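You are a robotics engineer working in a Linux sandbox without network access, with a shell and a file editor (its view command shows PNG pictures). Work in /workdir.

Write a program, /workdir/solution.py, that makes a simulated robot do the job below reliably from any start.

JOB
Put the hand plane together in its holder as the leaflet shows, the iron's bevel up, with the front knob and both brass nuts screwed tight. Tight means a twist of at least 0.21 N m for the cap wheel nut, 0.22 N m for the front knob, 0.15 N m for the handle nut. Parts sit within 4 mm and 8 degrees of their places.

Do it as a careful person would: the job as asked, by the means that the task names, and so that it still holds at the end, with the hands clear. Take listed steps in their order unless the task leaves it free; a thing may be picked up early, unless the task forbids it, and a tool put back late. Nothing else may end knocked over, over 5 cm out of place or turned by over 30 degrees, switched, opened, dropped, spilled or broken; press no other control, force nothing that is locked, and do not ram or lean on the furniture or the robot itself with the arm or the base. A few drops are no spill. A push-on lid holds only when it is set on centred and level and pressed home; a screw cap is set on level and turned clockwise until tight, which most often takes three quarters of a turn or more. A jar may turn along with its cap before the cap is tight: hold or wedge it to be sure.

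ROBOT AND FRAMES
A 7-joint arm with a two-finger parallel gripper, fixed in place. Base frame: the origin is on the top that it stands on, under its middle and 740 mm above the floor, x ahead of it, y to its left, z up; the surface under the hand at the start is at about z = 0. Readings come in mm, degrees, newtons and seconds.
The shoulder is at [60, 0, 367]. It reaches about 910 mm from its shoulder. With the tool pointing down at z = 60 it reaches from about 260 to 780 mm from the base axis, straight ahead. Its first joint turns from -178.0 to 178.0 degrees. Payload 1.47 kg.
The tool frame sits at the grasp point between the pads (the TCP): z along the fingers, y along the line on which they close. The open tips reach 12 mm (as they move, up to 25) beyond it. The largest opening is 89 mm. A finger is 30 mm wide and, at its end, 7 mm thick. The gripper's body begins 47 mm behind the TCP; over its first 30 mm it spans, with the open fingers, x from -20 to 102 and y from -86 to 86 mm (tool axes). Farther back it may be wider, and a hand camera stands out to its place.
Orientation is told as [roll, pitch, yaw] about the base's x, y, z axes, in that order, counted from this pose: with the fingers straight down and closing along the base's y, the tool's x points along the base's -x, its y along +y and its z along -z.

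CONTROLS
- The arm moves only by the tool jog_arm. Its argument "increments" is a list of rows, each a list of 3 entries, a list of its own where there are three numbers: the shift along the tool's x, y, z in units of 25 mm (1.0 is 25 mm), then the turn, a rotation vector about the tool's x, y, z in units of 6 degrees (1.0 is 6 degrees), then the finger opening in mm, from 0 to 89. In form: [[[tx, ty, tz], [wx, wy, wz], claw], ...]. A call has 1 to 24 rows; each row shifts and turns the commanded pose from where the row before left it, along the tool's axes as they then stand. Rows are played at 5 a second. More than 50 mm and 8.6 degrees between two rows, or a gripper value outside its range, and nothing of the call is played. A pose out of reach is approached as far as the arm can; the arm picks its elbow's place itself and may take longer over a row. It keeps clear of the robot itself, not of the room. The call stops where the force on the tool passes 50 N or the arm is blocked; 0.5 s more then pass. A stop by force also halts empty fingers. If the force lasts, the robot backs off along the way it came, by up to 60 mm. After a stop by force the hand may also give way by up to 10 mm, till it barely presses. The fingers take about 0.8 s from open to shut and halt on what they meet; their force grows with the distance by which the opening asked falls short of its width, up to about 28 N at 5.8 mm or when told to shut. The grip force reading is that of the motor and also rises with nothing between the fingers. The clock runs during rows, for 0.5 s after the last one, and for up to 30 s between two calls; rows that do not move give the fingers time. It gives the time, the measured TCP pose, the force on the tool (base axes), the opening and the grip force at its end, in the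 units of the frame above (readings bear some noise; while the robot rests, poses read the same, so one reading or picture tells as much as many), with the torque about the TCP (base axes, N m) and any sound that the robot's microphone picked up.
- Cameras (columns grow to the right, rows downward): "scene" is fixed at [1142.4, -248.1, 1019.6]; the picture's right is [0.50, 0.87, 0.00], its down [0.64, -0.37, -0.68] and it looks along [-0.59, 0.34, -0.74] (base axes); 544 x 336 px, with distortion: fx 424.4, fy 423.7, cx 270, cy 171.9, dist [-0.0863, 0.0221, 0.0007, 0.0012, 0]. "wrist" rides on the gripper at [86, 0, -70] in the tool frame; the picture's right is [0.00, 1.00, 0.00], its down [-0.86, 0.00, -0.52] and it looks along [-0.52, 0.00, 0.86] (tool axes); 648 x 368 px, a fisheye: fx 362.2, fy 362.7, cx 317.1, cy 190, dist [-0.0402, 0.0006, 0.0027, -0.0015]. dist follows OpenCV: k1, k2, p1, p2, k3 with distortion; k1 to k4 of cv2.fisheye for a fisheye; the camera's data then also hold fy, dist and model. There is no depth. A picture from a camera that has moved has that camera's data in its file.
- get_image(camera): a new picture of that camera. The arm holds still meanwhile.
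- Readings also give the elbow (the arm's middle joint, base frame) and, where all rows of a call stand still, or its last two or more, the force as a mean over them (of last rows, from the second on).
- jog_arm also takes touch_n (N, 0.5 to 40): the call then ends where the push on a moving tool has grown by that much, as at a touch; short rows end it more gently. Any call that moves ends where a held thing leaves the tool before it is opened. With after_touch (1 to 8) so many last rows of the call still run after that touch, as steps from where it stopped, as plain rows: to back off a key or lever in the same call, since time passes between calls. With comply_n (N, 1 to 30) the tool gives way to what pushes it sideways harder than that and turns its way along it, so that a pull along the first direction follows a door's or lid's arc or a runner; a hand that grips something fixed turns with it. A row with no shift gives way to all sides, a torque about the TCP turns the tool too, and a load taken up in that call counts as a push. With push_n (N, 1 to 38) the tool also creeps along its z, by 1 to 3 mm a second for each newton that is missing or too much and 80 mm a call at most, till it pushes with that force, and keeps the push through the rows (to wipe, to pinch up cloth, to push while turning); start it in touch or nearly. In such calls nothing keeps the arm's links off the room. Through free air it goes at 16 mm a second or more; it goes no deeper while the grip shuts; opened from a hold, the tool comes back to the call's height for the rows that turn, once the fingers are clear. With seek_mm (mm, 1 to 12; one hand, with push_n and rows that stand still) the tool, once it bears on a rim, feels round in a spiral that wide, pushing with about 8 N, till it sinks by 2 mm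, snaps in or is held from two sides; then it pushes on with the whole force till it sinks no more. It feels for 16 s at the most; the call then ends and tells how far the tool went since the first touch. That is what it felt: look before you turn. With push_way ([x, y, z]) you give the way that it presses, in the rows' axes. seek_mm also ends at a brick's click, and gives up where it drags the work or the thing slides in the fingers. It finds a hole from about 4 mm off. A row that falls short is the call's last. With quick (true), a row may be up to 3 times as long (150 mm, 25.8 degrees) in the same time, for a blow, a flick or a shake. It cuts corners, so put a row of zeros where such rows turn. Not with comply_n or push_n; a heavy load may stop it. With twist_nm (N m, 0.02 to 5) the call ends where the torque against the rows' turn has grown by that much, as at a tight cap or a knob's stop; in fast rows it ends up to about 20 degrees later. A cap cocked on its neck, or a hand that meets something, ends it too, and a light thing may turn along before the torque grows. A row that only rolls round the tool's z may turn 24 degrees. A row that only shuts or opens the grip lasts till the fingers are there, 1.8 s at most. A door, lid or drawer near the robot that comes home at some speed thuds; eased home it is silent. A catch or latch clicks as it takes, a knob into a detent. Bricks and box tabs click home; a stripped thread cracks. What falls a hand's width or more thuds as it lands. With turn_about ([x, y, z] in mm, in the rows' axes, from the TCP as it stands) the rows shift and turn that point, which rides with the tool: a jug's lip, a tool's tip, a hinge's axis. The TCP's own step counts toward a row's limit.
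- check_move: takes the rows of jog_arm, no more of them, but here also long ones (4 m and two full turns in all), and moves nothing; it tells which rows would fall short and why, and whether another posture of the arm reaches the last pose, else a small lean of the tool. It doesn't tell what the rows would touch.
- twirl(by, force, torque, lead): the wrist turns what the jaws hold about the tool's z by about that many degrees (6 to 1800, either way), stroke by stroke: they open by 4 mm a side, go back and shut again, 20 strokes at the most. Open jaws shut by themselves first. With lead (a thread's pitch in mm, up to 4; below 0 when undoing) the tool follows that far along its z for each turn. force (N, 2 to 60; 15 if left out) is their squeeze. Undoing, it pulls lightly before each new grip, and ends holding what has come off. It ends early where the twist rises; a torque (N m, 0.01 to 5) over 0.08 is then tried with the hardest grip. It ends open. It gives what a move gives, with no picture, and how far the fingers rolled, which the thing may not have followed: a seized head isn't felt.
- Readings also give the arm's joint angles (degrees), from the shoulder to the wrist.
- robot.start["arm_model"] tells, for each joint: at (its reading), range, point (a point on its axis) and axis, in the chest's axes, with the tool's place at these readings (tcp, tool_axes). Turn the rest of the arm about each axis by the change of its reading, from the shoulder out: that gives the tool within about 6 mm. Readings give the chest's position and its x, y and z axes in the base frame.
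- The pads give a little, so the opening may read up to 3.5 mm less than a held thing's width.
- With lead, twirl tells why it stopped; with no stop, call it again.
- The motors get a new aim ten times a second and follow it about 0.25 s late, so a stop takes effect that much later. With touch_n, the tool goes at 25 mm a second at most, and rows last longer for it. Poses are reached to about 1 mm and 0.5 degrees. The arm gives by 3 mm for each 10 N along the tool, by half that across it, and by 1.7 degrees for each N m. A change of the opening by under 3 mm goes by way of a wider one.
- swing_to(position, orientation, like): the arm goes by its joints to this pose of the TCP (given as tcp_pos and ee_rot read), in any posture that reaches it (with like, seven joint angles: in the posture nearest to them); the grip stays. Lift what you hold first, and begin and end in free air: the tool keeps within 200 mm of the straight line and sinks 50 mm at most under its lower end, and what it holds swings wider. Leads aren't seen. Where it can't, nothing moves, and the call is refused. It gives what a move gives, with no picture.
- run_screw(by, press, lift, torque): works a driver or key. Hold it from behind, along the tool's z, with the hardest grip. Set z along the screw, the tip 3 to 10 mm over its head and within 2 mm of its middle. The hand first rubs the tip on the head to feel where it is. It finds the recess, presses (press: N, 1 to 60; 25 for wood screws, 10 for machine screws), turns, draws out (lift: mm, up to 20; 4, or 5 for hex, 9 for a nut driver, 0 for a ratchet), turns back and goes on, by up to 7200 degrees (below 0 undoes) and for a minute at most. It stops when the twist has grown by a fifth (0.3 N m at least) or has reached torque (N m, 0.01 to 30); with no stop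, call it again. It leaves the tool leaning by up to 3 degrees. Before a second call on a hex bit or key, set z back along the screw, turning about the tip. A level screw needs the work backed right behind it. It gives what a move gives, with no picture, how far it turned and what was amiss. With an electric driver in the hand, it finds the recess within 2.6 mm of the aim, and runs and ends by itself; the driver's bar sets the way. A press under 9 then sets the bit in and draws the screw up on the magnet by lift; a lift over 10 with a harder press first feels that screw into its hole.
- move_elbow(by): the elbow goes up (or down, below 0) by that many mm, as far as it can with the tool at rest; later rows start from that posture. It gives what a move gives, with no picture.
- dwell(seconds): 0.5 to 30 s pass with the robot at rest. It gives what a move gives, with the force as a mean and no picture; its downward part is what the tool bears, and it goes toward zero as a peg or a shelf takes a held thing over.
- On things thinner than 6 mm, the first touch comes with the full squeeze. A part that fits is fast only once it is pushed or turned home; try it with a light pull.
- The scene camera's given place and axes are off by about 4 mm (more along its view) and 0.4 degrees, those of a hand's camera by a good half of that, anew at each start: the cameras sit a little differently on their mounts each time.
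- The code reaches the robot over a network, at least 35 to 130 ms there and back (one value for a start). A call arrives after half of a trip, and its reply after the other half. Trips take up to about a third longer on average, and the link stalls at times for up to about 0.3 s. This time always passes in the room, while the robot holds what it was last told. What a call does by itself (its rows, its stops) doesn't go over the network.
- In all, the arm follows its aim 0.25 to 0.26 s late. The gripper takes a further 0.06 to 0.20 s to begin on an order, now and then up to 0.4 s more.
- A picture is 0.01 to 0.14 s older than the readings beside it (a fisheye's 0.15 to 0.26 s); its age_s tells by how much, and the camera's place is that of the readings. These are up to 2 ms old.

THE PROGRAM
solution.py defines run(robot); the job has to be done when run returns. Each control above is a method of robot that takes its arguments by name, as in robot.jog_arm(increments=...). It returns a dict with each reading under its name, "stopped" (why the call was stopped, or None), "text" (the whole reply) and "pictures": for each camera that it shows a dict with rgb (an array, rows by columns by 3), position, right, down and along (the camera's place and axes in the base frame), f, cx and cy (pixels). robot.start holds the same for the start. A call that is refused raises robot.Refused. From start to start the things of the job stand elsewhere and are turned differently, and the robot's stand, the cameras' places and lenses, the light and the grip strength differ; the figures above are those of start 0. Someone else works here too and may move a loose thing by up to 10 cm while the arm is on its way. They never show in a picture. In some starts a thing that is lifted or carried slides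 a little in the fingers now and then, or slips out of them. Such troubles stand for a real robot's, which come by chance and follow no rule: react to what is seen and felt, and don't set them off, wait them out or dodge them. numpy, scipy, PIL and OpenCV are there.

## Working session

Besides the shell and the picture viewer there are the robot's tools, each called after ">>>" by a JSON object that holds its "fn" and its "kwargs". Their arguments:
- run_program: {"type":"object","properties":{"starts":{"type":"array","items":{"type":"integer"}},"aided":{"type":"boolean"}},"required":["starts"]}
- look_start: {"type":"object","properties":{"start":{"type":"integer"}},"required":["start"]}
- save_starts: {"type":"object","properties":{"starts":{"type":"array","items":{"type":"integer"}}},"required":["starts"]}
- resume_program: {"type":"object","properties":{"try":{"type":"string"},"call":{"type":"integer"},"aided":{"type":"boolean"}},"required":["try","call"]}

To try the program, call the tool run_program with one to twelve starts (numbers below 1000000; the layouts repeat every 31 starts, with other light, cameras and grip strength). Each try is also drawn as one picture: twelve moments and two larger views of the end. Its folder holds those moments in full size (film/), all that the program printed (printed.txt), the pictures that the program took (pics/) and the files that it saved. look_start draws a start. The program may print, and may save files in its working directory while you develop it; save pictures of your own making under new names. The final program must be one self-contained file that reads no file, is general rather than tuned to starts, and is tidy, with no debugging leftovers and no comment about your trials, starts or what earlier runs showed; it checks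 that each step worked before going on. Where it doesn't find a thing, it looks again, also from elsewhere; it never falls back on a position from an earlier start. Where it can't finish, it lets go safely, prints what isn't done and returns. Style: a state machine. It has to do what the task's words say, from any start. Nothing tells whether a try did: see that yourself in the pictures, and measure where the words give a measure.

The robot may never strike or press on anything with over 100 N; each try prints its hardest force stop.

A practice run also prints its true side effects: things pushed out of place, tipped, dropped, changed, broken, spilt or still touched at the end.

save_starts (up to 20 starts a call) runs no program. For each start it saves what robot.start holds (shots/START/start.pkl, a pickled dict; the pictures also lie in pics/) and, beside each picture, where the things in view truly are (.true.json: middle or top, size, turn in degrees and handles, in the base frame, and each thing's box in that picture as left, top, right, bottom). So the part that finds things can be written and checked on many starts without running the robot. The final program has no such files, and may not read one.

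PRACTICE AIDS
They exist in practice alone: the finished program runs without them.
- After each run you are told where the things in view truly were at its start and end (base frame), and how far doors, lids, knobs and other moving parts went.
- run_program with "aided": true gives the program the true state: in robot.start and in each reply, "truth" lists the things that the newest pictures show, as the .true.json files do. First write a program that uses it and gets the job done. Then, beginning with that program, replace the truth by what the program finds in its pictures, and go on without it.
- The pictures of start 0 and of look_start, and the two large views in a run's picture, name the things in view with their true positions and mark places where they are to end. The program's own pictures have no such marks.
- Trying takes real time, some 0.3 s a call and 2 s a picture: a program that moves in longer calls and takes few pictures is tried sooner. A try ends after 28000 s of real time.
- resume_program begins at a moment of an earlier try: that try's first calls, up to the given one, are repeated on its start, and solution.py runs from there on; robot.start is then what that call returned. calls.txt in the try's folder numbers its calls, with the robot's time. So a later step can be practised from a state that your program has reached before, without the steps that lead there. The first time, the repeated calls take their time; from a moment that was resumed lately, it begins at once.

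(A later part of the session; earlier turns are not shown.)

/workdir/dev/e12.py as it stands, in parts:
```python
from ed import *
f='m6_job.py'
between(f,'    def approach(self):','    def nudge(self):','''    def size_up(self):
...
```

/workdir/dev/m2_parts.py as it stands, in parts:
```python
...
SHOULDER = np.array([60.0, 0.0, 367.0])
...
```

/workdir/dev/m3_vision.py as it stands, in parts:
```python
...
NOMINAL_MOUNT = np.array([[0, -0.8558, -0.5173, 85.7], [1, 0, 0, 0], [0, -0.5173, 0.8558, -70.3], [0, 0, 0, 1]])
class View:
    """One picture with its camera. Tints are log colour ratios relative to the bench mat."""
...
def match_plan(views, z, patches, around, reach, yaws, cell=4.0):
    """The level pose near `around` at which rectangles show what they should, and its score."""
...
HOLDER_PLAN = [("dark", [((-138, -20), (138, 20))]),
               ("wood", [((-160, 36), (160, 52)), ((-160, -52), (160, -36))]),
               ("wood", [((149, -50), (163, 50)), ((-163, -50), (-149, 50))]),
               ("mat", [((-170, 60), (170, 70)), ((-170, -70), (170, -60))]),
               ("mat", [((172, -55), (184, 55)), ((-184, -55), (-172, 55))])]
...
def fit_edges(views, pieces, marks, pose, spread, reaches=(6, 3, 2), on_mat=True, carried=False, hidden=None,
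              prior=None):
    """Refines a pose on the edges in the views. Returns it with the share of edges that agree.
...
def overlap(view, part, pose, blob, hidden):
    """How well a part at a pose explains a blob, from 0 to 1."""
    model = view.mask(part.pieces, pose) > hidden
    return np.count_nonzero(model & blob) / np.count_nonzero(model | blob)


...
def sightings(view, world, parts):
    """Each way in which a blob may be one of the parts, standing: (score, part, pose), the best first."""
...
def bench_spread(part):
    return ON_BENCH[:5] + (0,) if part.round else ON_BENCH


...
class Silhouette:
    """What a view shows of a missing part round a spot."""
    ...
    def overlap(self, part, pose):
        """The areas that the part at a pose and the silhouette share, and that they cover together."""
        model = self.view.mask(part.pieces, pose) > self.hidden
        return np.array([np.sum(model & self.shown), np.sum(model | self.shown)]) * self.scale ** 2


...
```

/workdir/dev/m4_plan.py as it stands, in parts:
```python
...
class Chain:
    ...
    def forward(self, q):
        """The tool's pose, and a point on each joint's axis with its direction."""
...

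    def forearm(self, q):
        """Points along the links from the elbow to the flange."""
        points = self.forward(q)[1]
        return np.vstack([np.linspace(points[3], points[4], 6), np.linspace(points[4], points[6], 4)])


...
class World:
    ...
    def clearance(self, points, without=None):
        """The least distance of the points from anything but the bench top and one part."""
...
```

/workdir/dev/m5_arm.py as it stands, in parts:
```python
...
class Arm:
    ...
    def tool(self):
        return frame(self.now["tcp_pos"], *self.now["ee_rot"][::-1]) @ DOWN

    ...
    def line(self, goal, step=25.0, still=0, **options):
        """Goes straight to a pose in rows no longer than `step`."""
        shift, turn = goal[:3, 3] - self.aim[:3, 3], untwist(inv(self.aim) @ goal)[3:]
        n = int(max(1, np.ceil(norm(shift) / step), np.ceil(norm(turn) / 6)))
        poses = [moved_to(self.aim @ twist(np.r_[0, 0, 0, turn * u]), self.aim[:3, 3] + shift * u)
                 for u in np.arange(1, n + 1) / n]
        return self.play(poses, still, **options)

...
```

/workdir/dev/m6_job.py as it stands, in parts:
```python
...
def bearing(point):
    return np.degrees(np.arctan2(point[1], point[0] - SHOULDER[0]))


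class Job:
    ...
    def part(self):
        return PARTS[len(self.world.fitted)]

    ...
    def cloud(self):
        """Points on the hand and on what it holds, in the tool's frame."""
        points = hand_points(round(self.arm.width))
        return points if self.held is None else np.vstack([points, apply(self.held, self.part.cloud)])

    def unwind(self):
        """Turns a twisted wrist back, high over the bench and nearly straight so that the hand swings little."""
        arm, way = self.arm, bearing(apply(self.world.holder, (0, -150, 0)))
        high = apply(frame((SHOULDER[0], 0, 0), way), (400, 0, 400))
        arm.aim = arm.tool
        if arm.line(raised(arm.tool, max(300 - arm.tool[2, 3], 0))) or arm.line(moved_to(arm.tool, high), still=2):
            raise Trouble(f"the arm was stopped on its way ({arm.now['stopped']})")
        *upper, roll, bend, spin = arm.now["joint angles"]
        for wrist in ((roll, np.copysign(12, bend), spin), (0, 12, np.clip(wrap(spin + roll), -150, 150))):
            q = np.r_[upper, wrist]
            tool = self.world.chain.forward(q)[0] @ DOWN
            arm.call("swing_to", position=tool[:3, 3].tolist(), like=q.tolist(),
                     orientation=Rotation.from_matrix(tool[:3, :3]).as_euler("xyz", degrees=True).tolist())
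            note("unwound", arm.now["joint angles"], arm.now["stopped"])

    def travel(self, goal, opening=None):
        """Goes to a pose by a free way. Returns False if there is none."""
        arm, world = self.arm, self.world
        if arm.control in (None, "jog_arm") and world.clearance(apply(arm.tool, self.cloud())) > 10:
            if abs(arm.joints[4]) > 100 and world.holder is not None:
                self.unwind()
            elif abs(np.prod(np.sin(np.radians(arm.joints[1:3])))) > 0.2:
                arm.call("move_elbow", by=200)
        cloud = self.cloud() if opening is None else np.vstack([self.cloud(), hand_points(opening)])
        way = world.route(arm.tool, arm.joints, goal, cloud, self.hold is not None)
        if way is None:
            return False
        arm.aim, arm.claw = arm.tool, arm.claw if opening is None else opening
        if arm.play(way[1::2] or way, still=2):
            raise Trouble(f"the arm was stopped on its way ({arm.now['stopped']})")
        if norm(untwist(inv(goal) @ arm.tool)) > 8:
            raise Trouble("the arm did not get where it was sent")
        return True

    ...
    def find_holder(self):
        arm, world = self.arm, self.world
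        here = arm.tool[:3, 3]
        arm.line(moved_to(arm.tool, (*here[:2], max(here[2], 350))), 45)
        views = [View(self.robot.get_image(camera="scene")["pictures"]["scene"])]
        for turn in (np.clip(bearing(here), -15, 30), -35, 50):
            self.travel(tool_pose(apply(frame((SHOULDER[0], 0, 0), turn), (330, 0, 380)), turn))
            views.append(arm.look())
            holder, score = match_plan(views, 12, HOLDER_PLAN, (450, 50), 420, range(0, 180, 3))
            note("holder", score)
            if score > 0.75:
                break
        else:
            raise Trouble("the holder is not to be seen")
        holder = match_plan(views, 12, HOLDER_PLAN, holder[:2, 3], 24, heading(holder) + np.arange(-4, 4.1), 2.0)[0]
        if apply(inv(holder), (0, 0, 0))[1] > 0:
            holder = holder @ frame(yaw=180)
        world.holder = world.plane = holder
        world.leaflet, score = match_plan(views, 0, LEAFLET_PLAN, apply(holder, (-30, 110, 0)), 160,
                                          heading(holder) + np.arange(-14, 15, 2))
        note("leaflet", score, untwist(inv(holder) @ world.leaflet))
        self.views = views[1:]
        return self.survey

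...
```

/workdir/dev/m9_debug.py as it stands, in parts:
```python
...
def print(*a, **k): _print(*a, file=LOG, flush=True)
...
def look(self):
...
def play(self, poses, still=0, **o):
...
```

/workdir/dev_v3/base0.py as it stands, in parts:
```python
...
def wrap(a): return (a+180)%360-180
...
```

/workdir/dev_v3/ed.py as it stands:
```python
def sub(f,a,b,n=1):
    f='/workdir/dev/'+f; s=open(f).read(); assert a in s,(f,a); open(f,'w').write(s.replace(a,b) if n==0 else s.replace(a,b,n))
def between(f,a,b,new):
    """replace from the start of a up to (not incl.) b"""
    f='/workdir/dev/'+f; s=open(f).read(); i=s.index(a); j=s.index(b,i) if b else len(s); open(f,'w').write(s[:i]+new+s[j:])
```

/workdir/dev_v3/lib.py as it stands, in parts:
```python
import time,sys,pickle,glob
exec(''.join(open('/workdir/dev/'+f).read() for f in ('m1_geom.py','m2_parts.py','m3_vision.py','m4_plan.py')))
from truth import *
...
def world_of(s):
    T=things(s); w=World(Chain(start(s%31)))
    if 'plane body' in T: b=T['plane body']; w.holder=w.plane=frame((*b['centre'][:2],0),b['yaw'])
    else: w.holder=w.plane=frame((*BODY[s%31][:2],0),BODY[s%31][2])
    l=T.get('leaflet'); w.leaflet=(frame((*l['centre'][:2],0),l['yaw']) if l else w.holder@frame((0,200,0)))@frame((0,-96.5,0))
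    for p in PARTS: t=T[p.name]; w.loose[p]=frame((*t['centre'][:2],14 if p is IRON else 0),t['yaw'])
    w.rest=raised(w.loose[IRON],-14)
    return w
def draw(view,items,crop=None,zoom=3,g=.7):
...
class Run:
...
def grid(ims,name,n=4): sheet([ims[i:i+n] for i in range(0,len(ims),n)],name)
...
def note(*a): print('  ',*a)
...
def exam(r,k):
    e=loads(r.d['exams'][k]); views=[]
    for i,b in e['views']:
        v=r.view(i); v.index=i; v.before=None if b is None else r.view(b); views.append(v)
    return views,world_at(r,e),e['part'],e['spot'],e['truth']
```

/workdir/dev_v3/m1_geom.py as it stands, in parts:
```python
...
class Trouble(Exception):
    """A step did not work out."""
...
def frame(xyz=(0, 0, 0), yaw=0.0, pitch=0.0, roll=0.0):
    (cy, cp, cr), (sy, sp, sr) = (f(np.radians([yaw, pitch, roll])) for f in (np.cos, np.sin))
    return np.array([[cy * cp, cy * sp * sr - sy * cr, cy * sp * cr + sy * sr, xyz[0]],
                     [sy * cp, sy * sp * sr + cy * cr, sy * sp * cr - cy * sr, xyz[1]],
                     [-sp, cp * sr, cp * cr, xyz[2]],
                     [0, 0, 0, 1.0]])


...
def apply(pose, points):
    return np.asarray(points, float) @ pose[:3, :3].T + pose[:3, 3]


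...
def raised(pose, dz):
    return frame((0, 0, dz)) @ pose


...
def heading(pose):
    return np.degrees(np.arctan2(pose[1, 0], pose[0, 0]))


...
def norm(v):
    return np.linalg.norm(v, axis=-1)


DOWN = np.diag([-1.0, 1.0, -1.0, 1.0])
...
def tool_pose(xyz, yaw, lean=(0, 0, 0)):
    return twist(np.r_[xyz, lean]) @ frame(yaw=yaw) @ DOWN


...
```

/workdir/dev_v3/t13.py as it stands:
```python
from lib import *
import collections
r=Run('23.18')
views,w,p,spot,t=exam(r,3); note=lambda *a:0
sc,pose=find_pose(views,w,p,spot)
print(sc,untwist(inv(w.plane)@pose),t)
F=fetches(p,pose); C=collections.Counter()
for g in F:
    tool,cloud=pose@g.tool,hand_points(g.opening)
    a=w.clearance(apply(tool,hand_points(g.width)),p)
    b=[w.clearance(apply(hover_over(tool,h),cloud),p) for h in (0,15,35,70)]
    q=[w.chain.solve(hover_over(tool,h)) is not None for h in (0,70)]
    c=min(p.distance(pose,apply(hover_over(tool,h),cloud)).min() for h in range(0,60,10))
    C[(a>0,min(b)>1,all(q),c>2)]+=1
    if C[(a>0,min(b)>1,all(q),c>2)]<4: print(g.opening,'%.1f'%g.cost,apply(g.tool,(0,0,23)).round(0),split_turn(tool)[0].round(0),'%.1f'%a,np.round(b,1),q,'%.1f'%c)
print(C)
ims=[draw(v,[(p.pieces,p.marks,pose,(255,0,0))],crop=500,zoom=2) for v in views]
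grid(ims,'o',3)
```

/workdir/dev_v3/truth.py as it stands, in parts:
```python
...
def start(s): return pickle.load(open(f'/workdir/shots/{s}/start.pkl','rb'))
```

```bash
cd /workdir/dev; cat ed.py; python3 - <<'E'
from ed import *
import re
s=open('m6_job.py').read()
a=s.index('    def unwind(self):'); b=s.index('    def travel(self')
s=s[:a]+'''    def unwind(self):
        """Turns a twisted wrist back, joint by joint and high over the bench."""
        arm, world = self.arm, self.world
        arm.aim = arm.tool
        stopped = arm.line(raised(arm.tool, max(280 - arm.tool[2, 3], 0)), still=2)
        q = arm.joints
        plain = np.array([bearing(apply(world.holder, (0, -150, 0))), -5, 0, 115, 0, 70, np.clip(q[6], -140, 140)])
        poses = world.chain.poses_through([q, np.r_[plain[:4], q[4:]], plain])
        if stopped or min(world.clearance(apply(pose, self.cloud())) for pose in poses) < 10 or arm.play(poses, still=2):
            raise Trouble("the arm is twisted and does not get free")
        note("unwound", q, arm.joints)

'''+s[b:]
a=s.index('        here = arm.tool[:3, 3]\n        arm.line(moved_to'); b=s.index('        holder = match_plan(views, 12, HOLDER_PLAN, holder[:2, 3], 24')
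s=s[:a]+'''        arm.line(raised(arm.tool, max(350 - arm.tool[2, 3], 0)), 45)
        views = [View(self.robot.get_image(camera="scene")["pictures"]["scene"])]
        for turn in (None, 40, -30, 5):
            if turn is not None:
                place = apply(frame((SHOULDER[0], 0, 0), turn), (330, 0, 380))
                any(self.travel(tool_pose(place, turn + side)) for side in (-25, 25))
            views.append(arm.look())
            holder, score = match_plan(views, 12, HOLDER_PLAN, (450, 50), 420, range(0, 180, 3))
            note("holder", score)
            if score > 0.75:
                break
        else:
            raise Trouble("the holder is not to be seen")
'''+s[b:]
open('m6_job.py','w').write(s)
s=open('m4_plan.py').read()
s=s.replace('''    def forearm(self, q):''','''    def poses_through(self, postures, step=3.0):
        """The tool's poses while the joints go evenly from each posture to the next."""
        return [self.forward(q)[0] for a, b in zip(postures, postures[1:])
                for q in np.linspace(a, b, int(norm(b - a) / step) + 2)[1:]]

    def forearm(self, q):''')
open('m4_plan.py','w').write(s)
E
cat > t20.py <<'E'
from lib import *
# holder score from the start pictures alone
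for s in range(31):
    st=start(s); tool=frame(st["tcp_pos"], *st["ee_rot"][::-1]) @ DOWN
    sc=View(st['pictures']['scene']); wr=View(st['pictures']['wrist'],tool,NOMINAL_MOUNT,89)
    h,score=match_plan([sc,wr],12,HOLDER_PLAN,(450,50),420,range(0,180,3)); w=world_of(s)
    print(s,'%.2f'%score,np.round(h[:2,3]-w.holder[:2,3]),round(wrap(2*(heading(h)-heading(w.holder)))/2),np.round(w.holder[:2,3]),round(heading(w.holder)),end=' | ' if s%2==0 else '\n')
E
python3 t20.py
```

```text
def sub(f,a,b,n=1):
    f='/workdir/dev/'+f; s=open(f).read(); assert a in s,(f,a); open(f,'w').write(s.replace(a,b) if n==0 else s.replace(a,b,n))
def between(f,a,b,new):
    """replace from the start of a up to (not incl.) b"""
    f='/workdir/dev/'+f; s=open(f).read(); i=s.index(a); j=s.index(b,i) if b else len(s); open(f,'w').write(s[:i]+new+s[j:])
0 0.88 [-6. -6.] 3 [450. 350.] 0 | 1 0.83 [ 0. -2.] 0 [500. 350.] 0
2 0.91 [-4. -6.] 0 [400. 350.] 0 | 3 0.84 [-4.  0.] -3 [ 500. -200.] -180
4 0.90 [ 2. -8.] 0 [450. 400.] 0 | 5 0.76 [-6. -4.] -3 [450. 300.] 0
6 0.87 [-6. -2.] 0 [350. 350.] 0 | 7 0.82 [-3. -3.] 0 [ 495. -141.] -45
8 0.90 [-6. -6.] 0 [450. 350.] 0 | 9 0.88 [-4. -2.] 0 [500. 350.] 0
10 0.88 [ 2. -2.] 0 [350. 350.] -90 | 11 0.88 [ 4. -6.] 0 [500. 250.] 0
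12 0.76 [-4.  0.] 0 [500. 300.] 0 | 13 0.80 [-38.  35.] 0 [530. -35.] -45
14 0.90 [-2.  0.] 0 [450. 400.] 0 | 15 0.90 [-4.  0.] 0 [500. 400.] 0
16 0.76 [-28.   0.] 3 [500. 400.] 0 | 17 0.89 [-4. -4.] 0 [500. 400.] 0
18 0.73 [70. -6.] 0 [450. 350.] 0 | 19 0.90 [ 2. -4.] 0 [450. 400.] 0
20 0.90 [6. 0.] 0 [566.   0.] -135 | 21 0.83 [0. 0.] 3 [400. 400.] 0
22 0.83 [-4.  2.] 0 [400. 350.] 0 | 23 0.91 [ 2. -8.] 0 [566.   0.] -135
24 0.86 [-2.  6.] -3 [450. 250.] 0 | 25 0.92 [ 4. -2.] 0 [500. 250.] 0
26 0.95 [-7.  7.] 0 [495. -71.] -45 | 27 0.82 [ 0. -2.] 0 [500. 350.] 0
28 0.85 [0. 0.] 0 [500. 400.] 0 | 29 0.87 [-6. -6.] 0 [ 530. -106.] -45
30 0.90 [ 2. -6.] 0 [450. 350.] 0 | 
```

```bash
cd /workdir/dev; python3 - <<'E'
from ed import *
between('m6_job.py','        views = [View(self.robot.get_image(camera="scene")','        holder = match_plan(views, 12, HOLDER_PLAN, holder[:2, 3], 24','''        self.views = []
        for turn in (None, 40, -30, 5):
            if turn is not None:
                place = apply(frame((SHOULDER[0], 0, 0), turn), (330, 0, 380))
                any(self.travel(tool_pose(place, turn + side)) for side in (-25, 25))
            self.views.append(arm.look())
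            views = self.views + [View(self.robot.get_image(camera="scene")["pictures"]["scene"])]
            holder, score = match_plan(views, 12, HOLDER_PLAN, (450, 50), 420, range(0, 180, 3))
            note("holder", score)
            if score > 0.8:
                break
        if score < 0.7:
            raise Trouble("the holder is not to be seen")
''')
sub('m6_job.py','        self.views = views[1:]\n','')
E
sed -n '/def find_holder/,/def survey/p' m6_job.py; ./build.py resume=24.18:720 fast maxt=3 stop='carry'
```

```text
    def find_holder(self):
        arm, world = self.arm, self.world
        arm.line(raised(arm.tool, max(350 - arm.tool[2, 3], 0)), 45)
        self.views = []
        for turn in (None, 40, -30, 5):
            if turn is not None:
                place = apply(frame((SHOULDER[0], 0, 0), turn), (330, 0, 380))
                any(self.travel(tool_pose(place, turn + side)) for side in (-25, 25))
            self.views.append(arm.look())
            views = self.views + [View(self.robot.get_image(camera="scene")["pictures"]["scene"])]
            holder, score = match_plan(views, 12, HOLDER_PLAN, (450, 50), 420, range(0, 180, 3))
            note("holder", score)
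            if score > 0.8:
                break
        if score < 0.7:
            raise Trouble("the holder is not to be seen")
        holder = match_plan(views, 12, HOLDER_PLAN, holder[:2, 3], 24, heading(holder) + np.arange(-4, 4.1), 2.0)[0]
        if apply(inv(holder), (0, 0, 0))[1] > 0:
            holder = holder @ frame(yaw=180)
        world.holder = world.plane = holder
        world.leaflet, score = match_plan(views, 0, LEAFLET_PLAN, apply(holder, (-30, 110, 0)), 160,
                                          heading(holder) + np.arange(-14, 15, 2))
        note("leaflet", score, untwist(inv(holder) @ world.leaflet))
        return self.survey

    def survey(self):
built 1994 lines
```

>>> {"fn": "resume_program", "kwargs": {"try": "024_start18", "call": 720, "aided": true}}

```text
start 18: the program ran to its end; ended at 1350 s after 37 calls; force stops 0; side effects: lp lever is still touched; picture: runs/028_start18/film.png
truly, at the start (base frame, mm): depth adjuster middle [467.0, 88.0, 10.0], turned -106.0 degrees; plane iron middle [263.0, 162.0, 16.0], turned -1.0 degrees; lever cap middle [183.0, 390.0, 10.0], turned -28.0 degrees; mouth lever middle [333.0, 232.0, 10.0], turned -115.0 degrees; plane handle middle [448.0, 235.0, 50.0], turned -156.0 degrees; cap wheel nut middle [525.0, 256.0, 14.0], turned -3.0 degrees; front knob middle [611.0, 237.0, 27.0], turned 21.0 degrees; handle nut middle [667.0, 263.0, 8.0], turned 43.0 degrees; iron rest middle [264.0, 162.0, 7.0], turned -1.0 degrees
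truly, at the end (base frame, mm): depth adjuster middle [528.0, 350.0, 22.0], turned -1.0 degrees; plane iron middle [485.0, 351.0, 25.0], turned 0.0 degrees; lever cap middle [479.0, 349.0, 37.0], turned 0.0 degrees; mouth lever middle [531.0, 118.0, 54.0], turned -70.0 degrees; plane handle middle [448.0, 235.0, 50.0], turned -156.0 degrees; cap wheel nut middle [467.0, 350.0, 59.0], turned 130.0 degrees; front knob middle [611.0, 237.0, 27.0], turned 21.0 degrees; handle nut middle [667.0, 263.0, 8.0], turned 43.0 degrees; plane body middle [499.0, 350.0, 67.0], turned 0.0 degrees; iron rest middle [264.0, 162.0, 7.0], turned -1.0 degrees; leaflet middle [571.0, 536.0, 133.0], turned -9.0 degrees
END calls 757 t 1350.2 pictures 11 cpu 4 ; FITTED 4 troubles 0
```

```bash
cd /workdir/dev; grep -v hypothesis ../runs/028_start18/log.txt | cut -c1-200 | head -40; sed -n 200,540p m3_vision.py
```

```text
[720 t=0 v3] put_down mouth lever
      truth-held [ 1.6  1.9 -0.9] yaw 6 tilt 3/1
   hold 0.00 0.65 match 0.91 width 6.10 gap 34.07
   unwound [ 50.5 -21.7  -1.1 158.  -99.8  21.  -56. ] [ 37.6  -4.5 -12.5 114.6  -1.2  70.1 -54.8]
    #729 stopped stopped in row 4: the force on the tool changed by
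   put down [-2.18  1.35 -1.28 -0.37 -0.04  0.23] tilt 4.50 low 2.30
[733 t=1298 v4] search mouth lever
   unwound [ 28.8 -13.5  -6.  148.3 114.1   2.1  72.5] [ 22.7  -5.    1.8 115.2   0.1  69.7  72.8]
      truth mouth lever [531.0, 118.0, 10.0] -71.0 0 [0.0, 20.0]
   examine [530.01 117.58  10.  ]
   exam 0
   found 0.95 5 6 7
[747 t=1337 v8] resume mouth lever
[747 t=1337 v8] approach mouth lever
   grasp True w 22 lean 0.00 cost 0.00 stood True
   stock mouth lever 0.95 handle nut 0.88 front knob 0.87 mouth lever 0.63- mouth lever 0.51-
   located [531.21 117.57] -70.53 1.00
[750 t=1341 v9] pick mouth lever
   located [531.24 117.53] -70.60 0.93
   gripped 22.20 28.10 [0.3, 0.1, 1.5] [ 1.39  0.69 -0.59  0.2   0.    0.3 ]
      truth mouth lever [531.0, 117.0, 10.0] -70.0 0 [0.0, 20.0]
   lifted 22.20 [0.8, 0.3, -0.5]
[757 t=1350 v11] carry mouth lever
END calls 757 t 1350.2 pictures 11 cpu 4
FITTED 4 troubles 0
            steps, strength = edge_profiles(view, pixels, normals, outer, reach, on_mat)
            peak = (strength * np.exp(-0.5 * (steps / reach) ** 2)).argmax(1).clip(1, len(steps) - 2)
            a, b, c = (strength[np.arange(len(peak)), peak + d] for d in (-1, 0, 1))
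            offset = steps[peak] + 0.25 * np.clip((c - a) / np.maximum(2 * b - a - c, 1e-6), -2, 2)
            weight = np.clip(b / 0.05, 0, 1) * (b >= 0.95 * np.maximum(a, c))
            found.append((view, base, points, normals, pixels + offset[:, None] * normals, outer, weight))
        if not found:
            return pose, 0.0

        def misfit(x):
            return np.concatenate([((v.project(apply(base @ posed(x), p)) - seen) * n).sum(1)
                                   for v, base, p, n, seen, _, _ in found])

        outer, weights = (np.concatenate([f[i] for f in found]) for i in (-2, -1))
        x = robust_fit(misfit, untwist(inv(prior) @ pose)[free], spread[free], weights / 2,
                       (reach / 2, reach / 3, reach / 4, reach / 4))
        pose = posed(x)
        agree = (np.abs(misfit(x)) < 1.0) & (weights > 0.4)
        share = float(np.mean([agree[kind].mean() for kind in (outer, ~outer) if kind.sum() >= 4]))
    return pose, share


def edge_strength(view, pixels, normals):
    """From 0 to 1, how clearly an edge with each normal runs through each pixel."""
    log = np.log(cv2.GaussianBlur(view.rgb, (0, 0), 0.8) + 25)
    dx, dy = (sample(cv2.Sobel(log, cv2.CV_32F, *d, scale=1 / 8), pixels) for d in ((1, 0), (0, 1)))
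    across, along = (norm(c - 0.6 * c.mean(-1, keepdims=True))
                     for c in (dx * normals[:, :1] + dy * normals[:, 1:], dy * normals[:, :1] - dx * normals[:, 1:]))
    clear = np.maximum(across - 0.7 * along, 0)
    return clear / (clear + 0.03)


class Hold:
    """A part in the hand. Its edges in a first picture tell later how far it has tipped and slid."""

    def __init__(self, view, part, pose):
        self.first = self.pose = pose
        self.tipped = self.slid = 0.0
        self.reluctance = (0.03 if part.round else 0.01, 0.04)
        self.pinch = frame((0, 0, tip_reach(view.opening) - 5))
        points, normals, outer = outline(view, part.pieces, part.marks, view.tool @ pose, view.fingers(), 2.0)
        steps = np.arange(-2, 2.01, 0.25)
        strength = edge_strength(view, view.project(apply(view.tool @ pose, points)) + steps[:, None, None] * normals, normals)
        offsets = steps[(strength * np.exp(-0.5 * (steps[:, None] / 4) ** 2)).argmax(0)]
        keep = (strength.max(0) > 0.15) & (np.abs(offsets) < 2)
        self.points, self.normals, self.offsets = points[keep], normals[keep], (offsets[:, None] * normals)[keep]
        self.weights = (strength.max(0) * np.where(outer, 1, 1.5) * (np.abs(normals[:, 1]) + 0.1))[keep]
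        self.clarity = self.scores(view, [(0, 0)])[0]

    def posed(self, tipped, slid):
        return frame((0, 0, slid)) @ self.pinch @ frame(pitch=tipped) @ inv(self.pinch) @ self.first

    def scores(self, view, motions):
        points = np.array([apply(view.tool @ self.posed(*motion), self.points) for motion in motions])
        return edge_strength(view, view.project(points) + self.offsets, self.normals) @ self.weights / self.weights.sum()

    def follow(self, view):
        """Updates the pose from a new picture. Returns how well the edges match, about 1 at best."""
        best = last = np.array([self.tipped, self.slid])
        for tips, slides in ((np.arange(-24, 24.1, 1), np.arange(-4, 10.1, 0.5)),
                             (np.arange(-1, 1.1, 0.25), np.arange(-0.6, 0.61, 0.15))):
            motions = best + np.array(list(itertools.product(tips, slides)))
            scores = self.scores(view, motions) / self.clarity
            chosen = np.argmax(scores - np.abs(motions - last) ** 0.5 @ self.reluctance)
            best = motions[chosen]
        self.tipped, self.slid = best
        self.pose = self.posed(*best)
        return scores[chosen]


ON_BENCH = (20, 20, 0, 0, 0, 30)


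def covered(view, world):
    """The pixels that show the hand, the fixed things, or what lies beyond the bench."""
    out = view.fingers() | view.mask(STAND, grow=3) | view.mask(PLANE.pieces, world.plane, grow=4)
    if world.leaflet is not None:
        out |= view.mask(LEAFLET, world.leaflet, grow=5)
    for part in world.fitted:
        out |= view.mask(part.pieces, world.plane @ part.seat, grow=3)
    coarse = np.dstack(np.meshgrid(*[np.arange(2, n, 4) for n in view.size]))
    local = apply(inv(world.holder), view.onto(coarse, 0))
    off = (np.abs(local[..., 0]) > SIDE_WALLS - 20) | (local[..., 1] > BACK_WALL - 15) | (local[..., 1] < BENCH_FRONT + 15)
    return out | cv2.resize(off.astype(np.uint8), tuple(view.size), interpolation=cv2.INTER_NEAREST)


def blobs(view, shown):
    """The patches of a mask that may be parts: (mask, middle pixel, area in square mm, tint)."""
    count, labels, stats, middles = cv2.connectedComponentsWithStats(shown)
    out = []
    for i in range(1, count):
        scale = view.scale(view.onto(middles[i], 10))
        area = stats[i, 4] * scale ** 2
        if stats[i, 4] >= 25 and 60 < area < 14000 and scale < 1.9:
            mask = labels == i
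            out.append((mask, middles[i], area, view.tint[mask].mean(0)))
    return out


def not_mat(view):
    return cv2.morphologyEx(np.uint8(view.solid > 0.5), cv2.MORPH_CLOSE, np.ones((3, 3), np.uint8))


def off_colour(part, tint):
    return norm((tint[..., :2] - part.tint) / (0.6 + 0.6 * part.tint[0], 1))


def overlap(view, part, pose, blob, hidden):
    """How well a part at a pose explains a blob, from 0 to 1."""
    model = view.mask(part.pieces, pose) > hidden
    return np.count_nonzero(model & blob) / np.count_nonzero(model | blob)


def cover(view, part, pose, blob, hidden):
    """Shifts and turns a standing part till it covers a blob best."""
    best = overlap(view, part, pose, blob, hidden)
    for step in (6, 3, 1.5):
        moves = [twist(way * step * np.eye(6)[i]) for i in (0, 1, 5)[:3 - part.round] for way in (1, -1)]
        for _ in range(5):
            score, moved = max(((overlap(view, part, pose @ move, blob, hidden), pose @ move) for move in moves),
                               key=lambda tried: tried[0])
            if score <= best:
                break
            best, pose = score, moved
    return pose


def sightings(view, world, parts):
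    """Each way in which a blob may be one of the parts, standing: (score, part, pose), the best first."""
    hidden, out = covered(view, world), []
    for (blob, middle, area, tint), part in itertools.product(blobs(view, not_mat(view) & (1 - hidden)), parts):
        off_tint = off_colour(part, tint)
        faces = np.prod(part.high - part.low) / (part.high - part.low)
        if off_tint > 0.42 or not 0.2 * faces.min() < area < 1.6 * faces.max():
            continue
        z, centre = world.height_of(part, view.onto(middle, 10)), part.cloud.mean(0)
        tries = [frame(view.onto(middle, z + centre[2]), yaw) @ frame(-centre) for yaw in range(0, 360, 360 if part.round else 15)]
        tries.sort(key=lambda pose: -overlap(view, part, pose, blob, hidden))
        if overlap(view, part, tries[0], blob, hidden) < 0.35:
            continue
        others = [pose for pose in tries if abs(wrap(heading(pose) - heading(tries[0]))) > 100]
        for pose in tries[:1] + others[:1]:
            pose, share = fit_edges([view], part.pieces, part.marks, cover(view, part, pose, blob, hidden),
                                    bench_spread(part), (4, 3, 2), hidden=[hidden])
            whole = view.mask(part.pieces, pose)
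            visible = np.count_nonzero(whole > hidden) / max(np.count_nonzero(whole), 1)
            visible *= np.mean(view.inside(view.project(apply(pose, part.cloud)), 0))
            score = (0.6 * overlap(view, part, pose, blob, hidden) + 0.4 * share) * min(1.0, 0.3 + 0.8 * visible)
            out.append((score - 0.6 * max(off_tint - 0.15, 0), part, pose))
    return sorted(out, key=lambda s: -s[0])


def bench_spread(part):
    return ON_BENCH[:5] + (0,) if part.round else ON_BENCH


def changed(view):
    """The pixels that look otherwise than in the earlier picture from the same place."""
    pixels = np.dstack(np.meshgrid(*map(np.arange, view.size)))
    then = sample(view.before.tint, view.before.project(view.onto(pixels, 20)))
    gaps = [norm((view.tint - np.roll(then, shift, (0, 1))) * (1, 1, 0.3)) for shift in itertools.product((-1, 0, 1), repeat=2)]
    out = cv2.morphologyEx(np.uint8(np.min(gaps, 0) > 0.12), cv2.MORPH_OPEN, np.ones((3, 3), np.uint8))
    return cv2.morphologyEx(out, cv2.MORPH_CLOSE, np.ones((5, 5), np.uint8))


def unexplained(view, world, part):
    """The blobs of a part's colour that no known thing accounts for, and the pixels that tell nothing."""
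    hidden = covered(view, world)
    for other, pose in world.loose.items():
        hidden |= view.mask(other.pieces, pose, grow=3)
    if world.rest is not None:
        hidden |= view.mask(IRON_REST.pieces, world.rest, grow=3)
    shown = not_mat(view) & (1 - hidden)
    if view.before is not None:
        compared = hidden & (1 - view.fingers()) & view.mask([block((-230, -120, 0), (230, 120, 60))], world.plane)
        shown, hidden = shown | compared & changed(view), hidden & (1 - compared)
    return [blob for blob in blobs(view, shown) if off_colour(part, blob[3]) < 0.5], hidden


def clues(views, world, part):
    """The spots at which a missing part may lie."""
    spots = []
    for view in views:
        for _, middle, area, _ in unexplained(view, world, part)[0]:
            on_plane = PLANE.distance(world.plane, view.onto(middle[None], 25))[0] < 20
            if area > 1.5 * part.size:
                spots.append(view.onto(middle, 25 if on_plane else 10))
    return spots


class Silhouette:
    """What a view shows of a missing part round a spot."""

    def __init__(self, view, world, part, spot):
        found, self.hidden = unexplained(view, world, part)
        self.view, self.scale, self.shown = view, view.scale(spot), np.zeros_like(self.hidden, bool)
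        for mask, middle, _, _ in found:
            if norm(middle - view.project(spot)) * self.scale < 0.7 * part.size + 20:
                self.shown |= mask
        self.pixels = np.float32(np.argwhere(self.shown)[:, ::-1])
        ruled_out = np.pad((1 - (self.shown | self.hidden))[1:-1, 1:-1], 1)
        self.outside = cv2.distanceTransform(np.uint8(ruled_out), cv2.DIST_L2, 3)

    def misfit(self, clouds):
        """For each cloud of points, how far it juts out of the silhouette and falls short of it."""
        pixels = np.float32(self.view.project(clouds))
        out = np.minimum(sample(self.outside, pixels) * self.scale, 15).mean(1)
        if len(self.pixels):
            some = self.pixels[np.linspace(0, len(self.pixels) - 1, 40).astype(int)]
            squares = ((pixels ** 2).sum(-1)[..., None] - 2 * pixels @ some.T).min(1) + (some ** 2).sum(1)
            out += np.minimum(np.sqrt(np.maximum(squares, 0)) * self.scale, 15).mean(1) * min(1, len(self.pixels) / 200)
        return out

    def overlap(self, part, pose):
        """The areas that the part at a pose and the silhouette share, and that they cover together."""
        model = self.view.mask(part.pieces, pose) > self.hidden
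        return np.array([np.sum(model & self.shown), np.sum(model | self.shown)]) * self.scale ** 2


def find_pose(views, world, part, spot):
    """How well a part near a spot explains the views at best, from 0 to 1, and its pose then."""
    for _ in range(2):
        shapes = [Silhouette(view, world, part, spot) for view in views]
        seen = [shape for shape in shapes if len(shape.pixels)]
        if not seen:
            return 0.0, None
        spot = spot + robust_fit(
            lambda x: np.concatenate([(s.view.project(spot + x) - s.pixels.mean(0)) * s.scale for s in seen]),
            np.zeros(3), np.array([40, 40, 15]), 0.3, (60, 30, 15))

    def clouds_at(turns, places):
        return (part.cloud - centre) @ turns.as_matrix().transpose(0, 2, 1) + places[:, None]

    def misfit(turns, places):
        clouds = clouds_at(turns, places)
        lowest = clouds[..., 2].min(1)
        return sum(shape.misfit(clouds) for shape in shapes) + np.maximum(-lowest, 0.3 * alone * lowest)

    centre, alone = part.cloud.mean(0), world.clearance(spot[None] * (1, 1, 0)) > part.size / 2 + 5
    chance, count, brood = np.random.default_rng(0), 50, 20
    turns = Rotation.concatenate([Rotation.from_rotvec(np.arange(0, 360, 10)[:, None] * Z, degrees=True),
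                                  Rotation.from_quat(chance.normal(size=(1500, 4)))])
    places = np.tile(spot, (len(turns), 1))
    lowest = clouds_at(turns, places)[..., 2].min(1)
    places[:, 2] -= lowest if alone else np.minimum(lowest, 0)
    axes, best = turns.as_matrix()[:, :, 2 * part.round:], []
    for index in np.argsort(misfit(turns, places)):
        if len(best) < count and np.all(norm(axes[best] - axes[index]).max(-1, initial=0) > 0.15):
            best.append(index)
    turns, places = turns[best], places[best]
    for spread in 0.75 ** np.arange(9):
        steps = chance.normal(size=(count * brood, 6)) * spread * (np.arange(count * brood) % brood > 0)[:, None]
        parents = np.arange(count * brood) // brood
        turns = Rotation.from_rotvec(12 * steps[:, 3:], degrees=True) * turns[parents]
        places = places[parents] + 5 * steps[:, :3]
        misfits = misfit(turns, places).reshape(count, brood)
        best = (np.arange(count) * brood + misfits.argmin(1))[np.argsort(misfits.min(1))]
        turns, places = turns[best], places[best]

    rough, found = [], []
    for turn, place in zip(turns.as_rotvec(degrees=True), places):
        pose = twist(np.r_[place, turn]) @ frame(-centre)
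        if len(rough) < 6 and all(angle_between(part, pose, other) > 30 for other in rough):
            rough.append(pose)
            pose, share = fit_edges(views, part.pieces, part.marks, pose, (3, 3, 3, 8, 8, 0 if part.round else 8),
                                    (4, 3, 2, 2), on_mat=False)
            both, either = sum(shape.overlap(part, pose) for shape in shapes)
            points = apply(pose, part.skin[::4])
            afloat = max(min(points[:, 2].min(), world.clearance(points)) - 2, -points[:, 2].min() - 2, 0)
            found.append((0.5 * share + 0.5 * both / either - 0.02 * afloat + 0.02 * (tilt_of(pose) < 45), pose))
            note("   hypothesis tilt %.0f yaw %.0f low %.1f share %.2f iou %.2f" % (tilt_of(pose), heading(pose), apply(pose, part.corners)[:, 2].min(), share, both / either), apply(pose, part.middle))
    return max(found, key=lambda f: f[0])


def angle_between(part, pose, other):
    change = inv(pose) @ other
    return tilt_of(change) if part.round else norm(untwist(change)[3:])


def find_screw(view, point, reach):
    """The pixel of the holder's screw near a point, or None."""
    steps = np.arange(-reach - 7, reach + 7.01, 0.2)
    grid = point + np.dstack([*np.meshgrid(steps, steps), np.zeros((len(steps),) * 2)])
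    pixels = view.project(grid)
    if not view.inside(pixels[::10, ::10], -8).all() or sample(view.fingers(), pixels).mean() > 0.02:
        return None
    colour = sample(view.rgb, pixels) + 4
    grey = colour[..., 2] / colour[..., 0]
    head, patch = cv2.GaussianBlur(grey, (0, 0), 7), cv2.GaussianBlur(grey, (0, 0), 3)
    rim = np.max([np.roll(patch, np.round(d[:2]).astype(int), (0, 1)) for d in ring((0, 0, 0), 26, n=8)], 0)
    response = (head - rim)[35:-35, 35:-35]
    if response.max() < 0.06:
        return None
    row, column = np.unravel_index(response.argmax(), response.shape)
    centre = grid[row + 35, column + 35]
    warmth = colour[..., 0] - colour[..., 2] * np.median(1 / grey[norm(grid - centre) < 2.0])
    for _ in range(3):
        radius = norm(grid - centre)
        around = warmth[(radius > 4.6) & (radius < 6)]
        weight = np.clip(1.2 - 1.4 * warmth / max(np.median(around), 1), 0, 1) * (radius < 5)
        if weight.sum() < 1:
            return None
        centre = np.tensordot(weight, grid, 2) / weight.sum()
    clean = np.percentile(around, 5) > 0.6 * np.median(around) and 18 < weight.sum() * 0.04 < 48
    return view.project(centre) if clean else None


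def calibrate(views, holder, mount, reach):
    """Fits the holder's place and the camera's seat on the hand to the screws in the views."""
    seen = [(view, screw, find_screw(view, apply(holder, screw), reach)) for view in views for screw in SCREWS]
    seen = [s for s in seen if s[2] is not None]
    if len(seen) < 4:
        return holder, mount, 0

    def unpack(x):
        return holder @ frame((x[0], x[1], 0), x[2]), NOMINAL_MOUNT @ twist(x[3:])

    def misfit(x):
        place, seat = unpack(x)
        return np.concatenate([view.project(apply(place, screw), view.tool @ seat) - pixel
                               for view, screw, pixel in seen])

    x = robust_fit(misfit, np.r_[0, 0, 0, untwist(inv(NOMINAL_MOUNT) @ mount)],
                   np.array([20, 20, 10, 2, 2, 3, 0.25, 0.25, 0.25]), 3.0, (20, 10, 5, 3, 2, 1.5, 1, 1))
    found, mount = unpack(x)
    for view in views:
        view.pose = view.tool @ mount
    return found, mount, int(np.sum(norm(misfit(x).reshape(-1, 2)) < 1))


def stud_contrast(views, plane):
    """How much brighter the tops of the studs are than the body beside them."""
    found = []
    for view, (x, z) in itertools.product(views, [(FRONT_PIN, 25), (CAP_STUD, 49.5), (REAR_PIN, 28)]):
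        top, beside = (view.project(apply(plane, ring((x, 0, z - 1), r, n=12))) for r in (1.2, 9))
        if view.inside(beside).all() and not sample(view.fingers(), beside).any():
            found.append(np.median(sample(view.tint, top)[:, 2]) - np.median(sample(view.tint, beside)[:, 2]))
    return np.mean(found) if found else 0.0
```

```bash
cd /workdir/dev; cat t13.py; cat > t21.py <<'E'
from lib import *
r=Run('27.26'); views,w,part,spot,truth=exam(r,0)
ims=[]
for v in views:
    s=sightings(v,w,[part]); print([(round(k,2),np.round(p[:3,3],1),round(heading(p))) for k,_,p in s])
P=s[0][2] if s else None
P=frame((241,145,0),121)
P,share=fit_edges(views,part.pieces,part.marks,P,bench_spread(part),(4,3,2,2),on_mat=False); print(P[:3,3],heading(P),share)
shapes=[Silhouette(v,w,part,spot) for v in views]
b,e=sum(s.overlap(part,P) for s in shapes); print(b/e)
grid([draw(v,[(part.pieces,part.marks,P,(0,255,0))],crop=500,zoom=3) for v in views]+[draw(v,[(part.pieces,part.marks,P,(0,255,0))],zoom=.77) for v in views],'o',3)
E
python3 t21.py
```

```text
from lib import *
import lib
for n in sys.argv[1:]:
  r=Run(n)
  for k in range(len(r.d['exams'])):
    views,w,p,spot,t=exam(r,k); H=[]
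    lib.note=lambda *a:H.append(a[0]); t0=time.time()
    sc,pose=find_pose(views,w,p,spot)
    if pose is None: print(n,k,p.name,'none'); continue
    print(n,k,p.name,'%.2f'%sc,apply(pose,p.middle).round(0),'%.0f %.0f'%(heading(pose),tilt_of(pose)),t and (t['centre'],t['yaw'],t['tilt']),'%.1fs'%(time.time()-t0),'BAD' if t and norm(apply(pose,p.middle)-t['centre'])>3.5 else '')
[(np.float64(0.87), array([241., 145.,  -0.]), 120), (np.float64(0.53), array([338.7, -66.9,   0. ]), 139), (np.float64(0.48), array([240.4, 145.5,  -0. ]), -55), (np.float64(0.39), array([335.1, -63.2,   0. ]), -44)]
[(np.float64(0.85), array([241.1, 145.1,   0. ]), 121), (np.float64(0.46), array([239. , 148.6,   0. ]), -61)]
[(np.float64(0.85), array([241. , 145.1,  -0. ]), 121), (np.float64(0.5), array([239.2, 147.8,  -0. ]), -57), (np.float64(0.33), array([344.9, -71.1,   0. ]), 146), (np.float64(0.29), array([329.1, -53.9,   0. ]), -35)]
[241.02 145.13   0.  ] 120.59110240303532 0.8255112474437627
0.8579761789697106
(789, 1509, 3)
```

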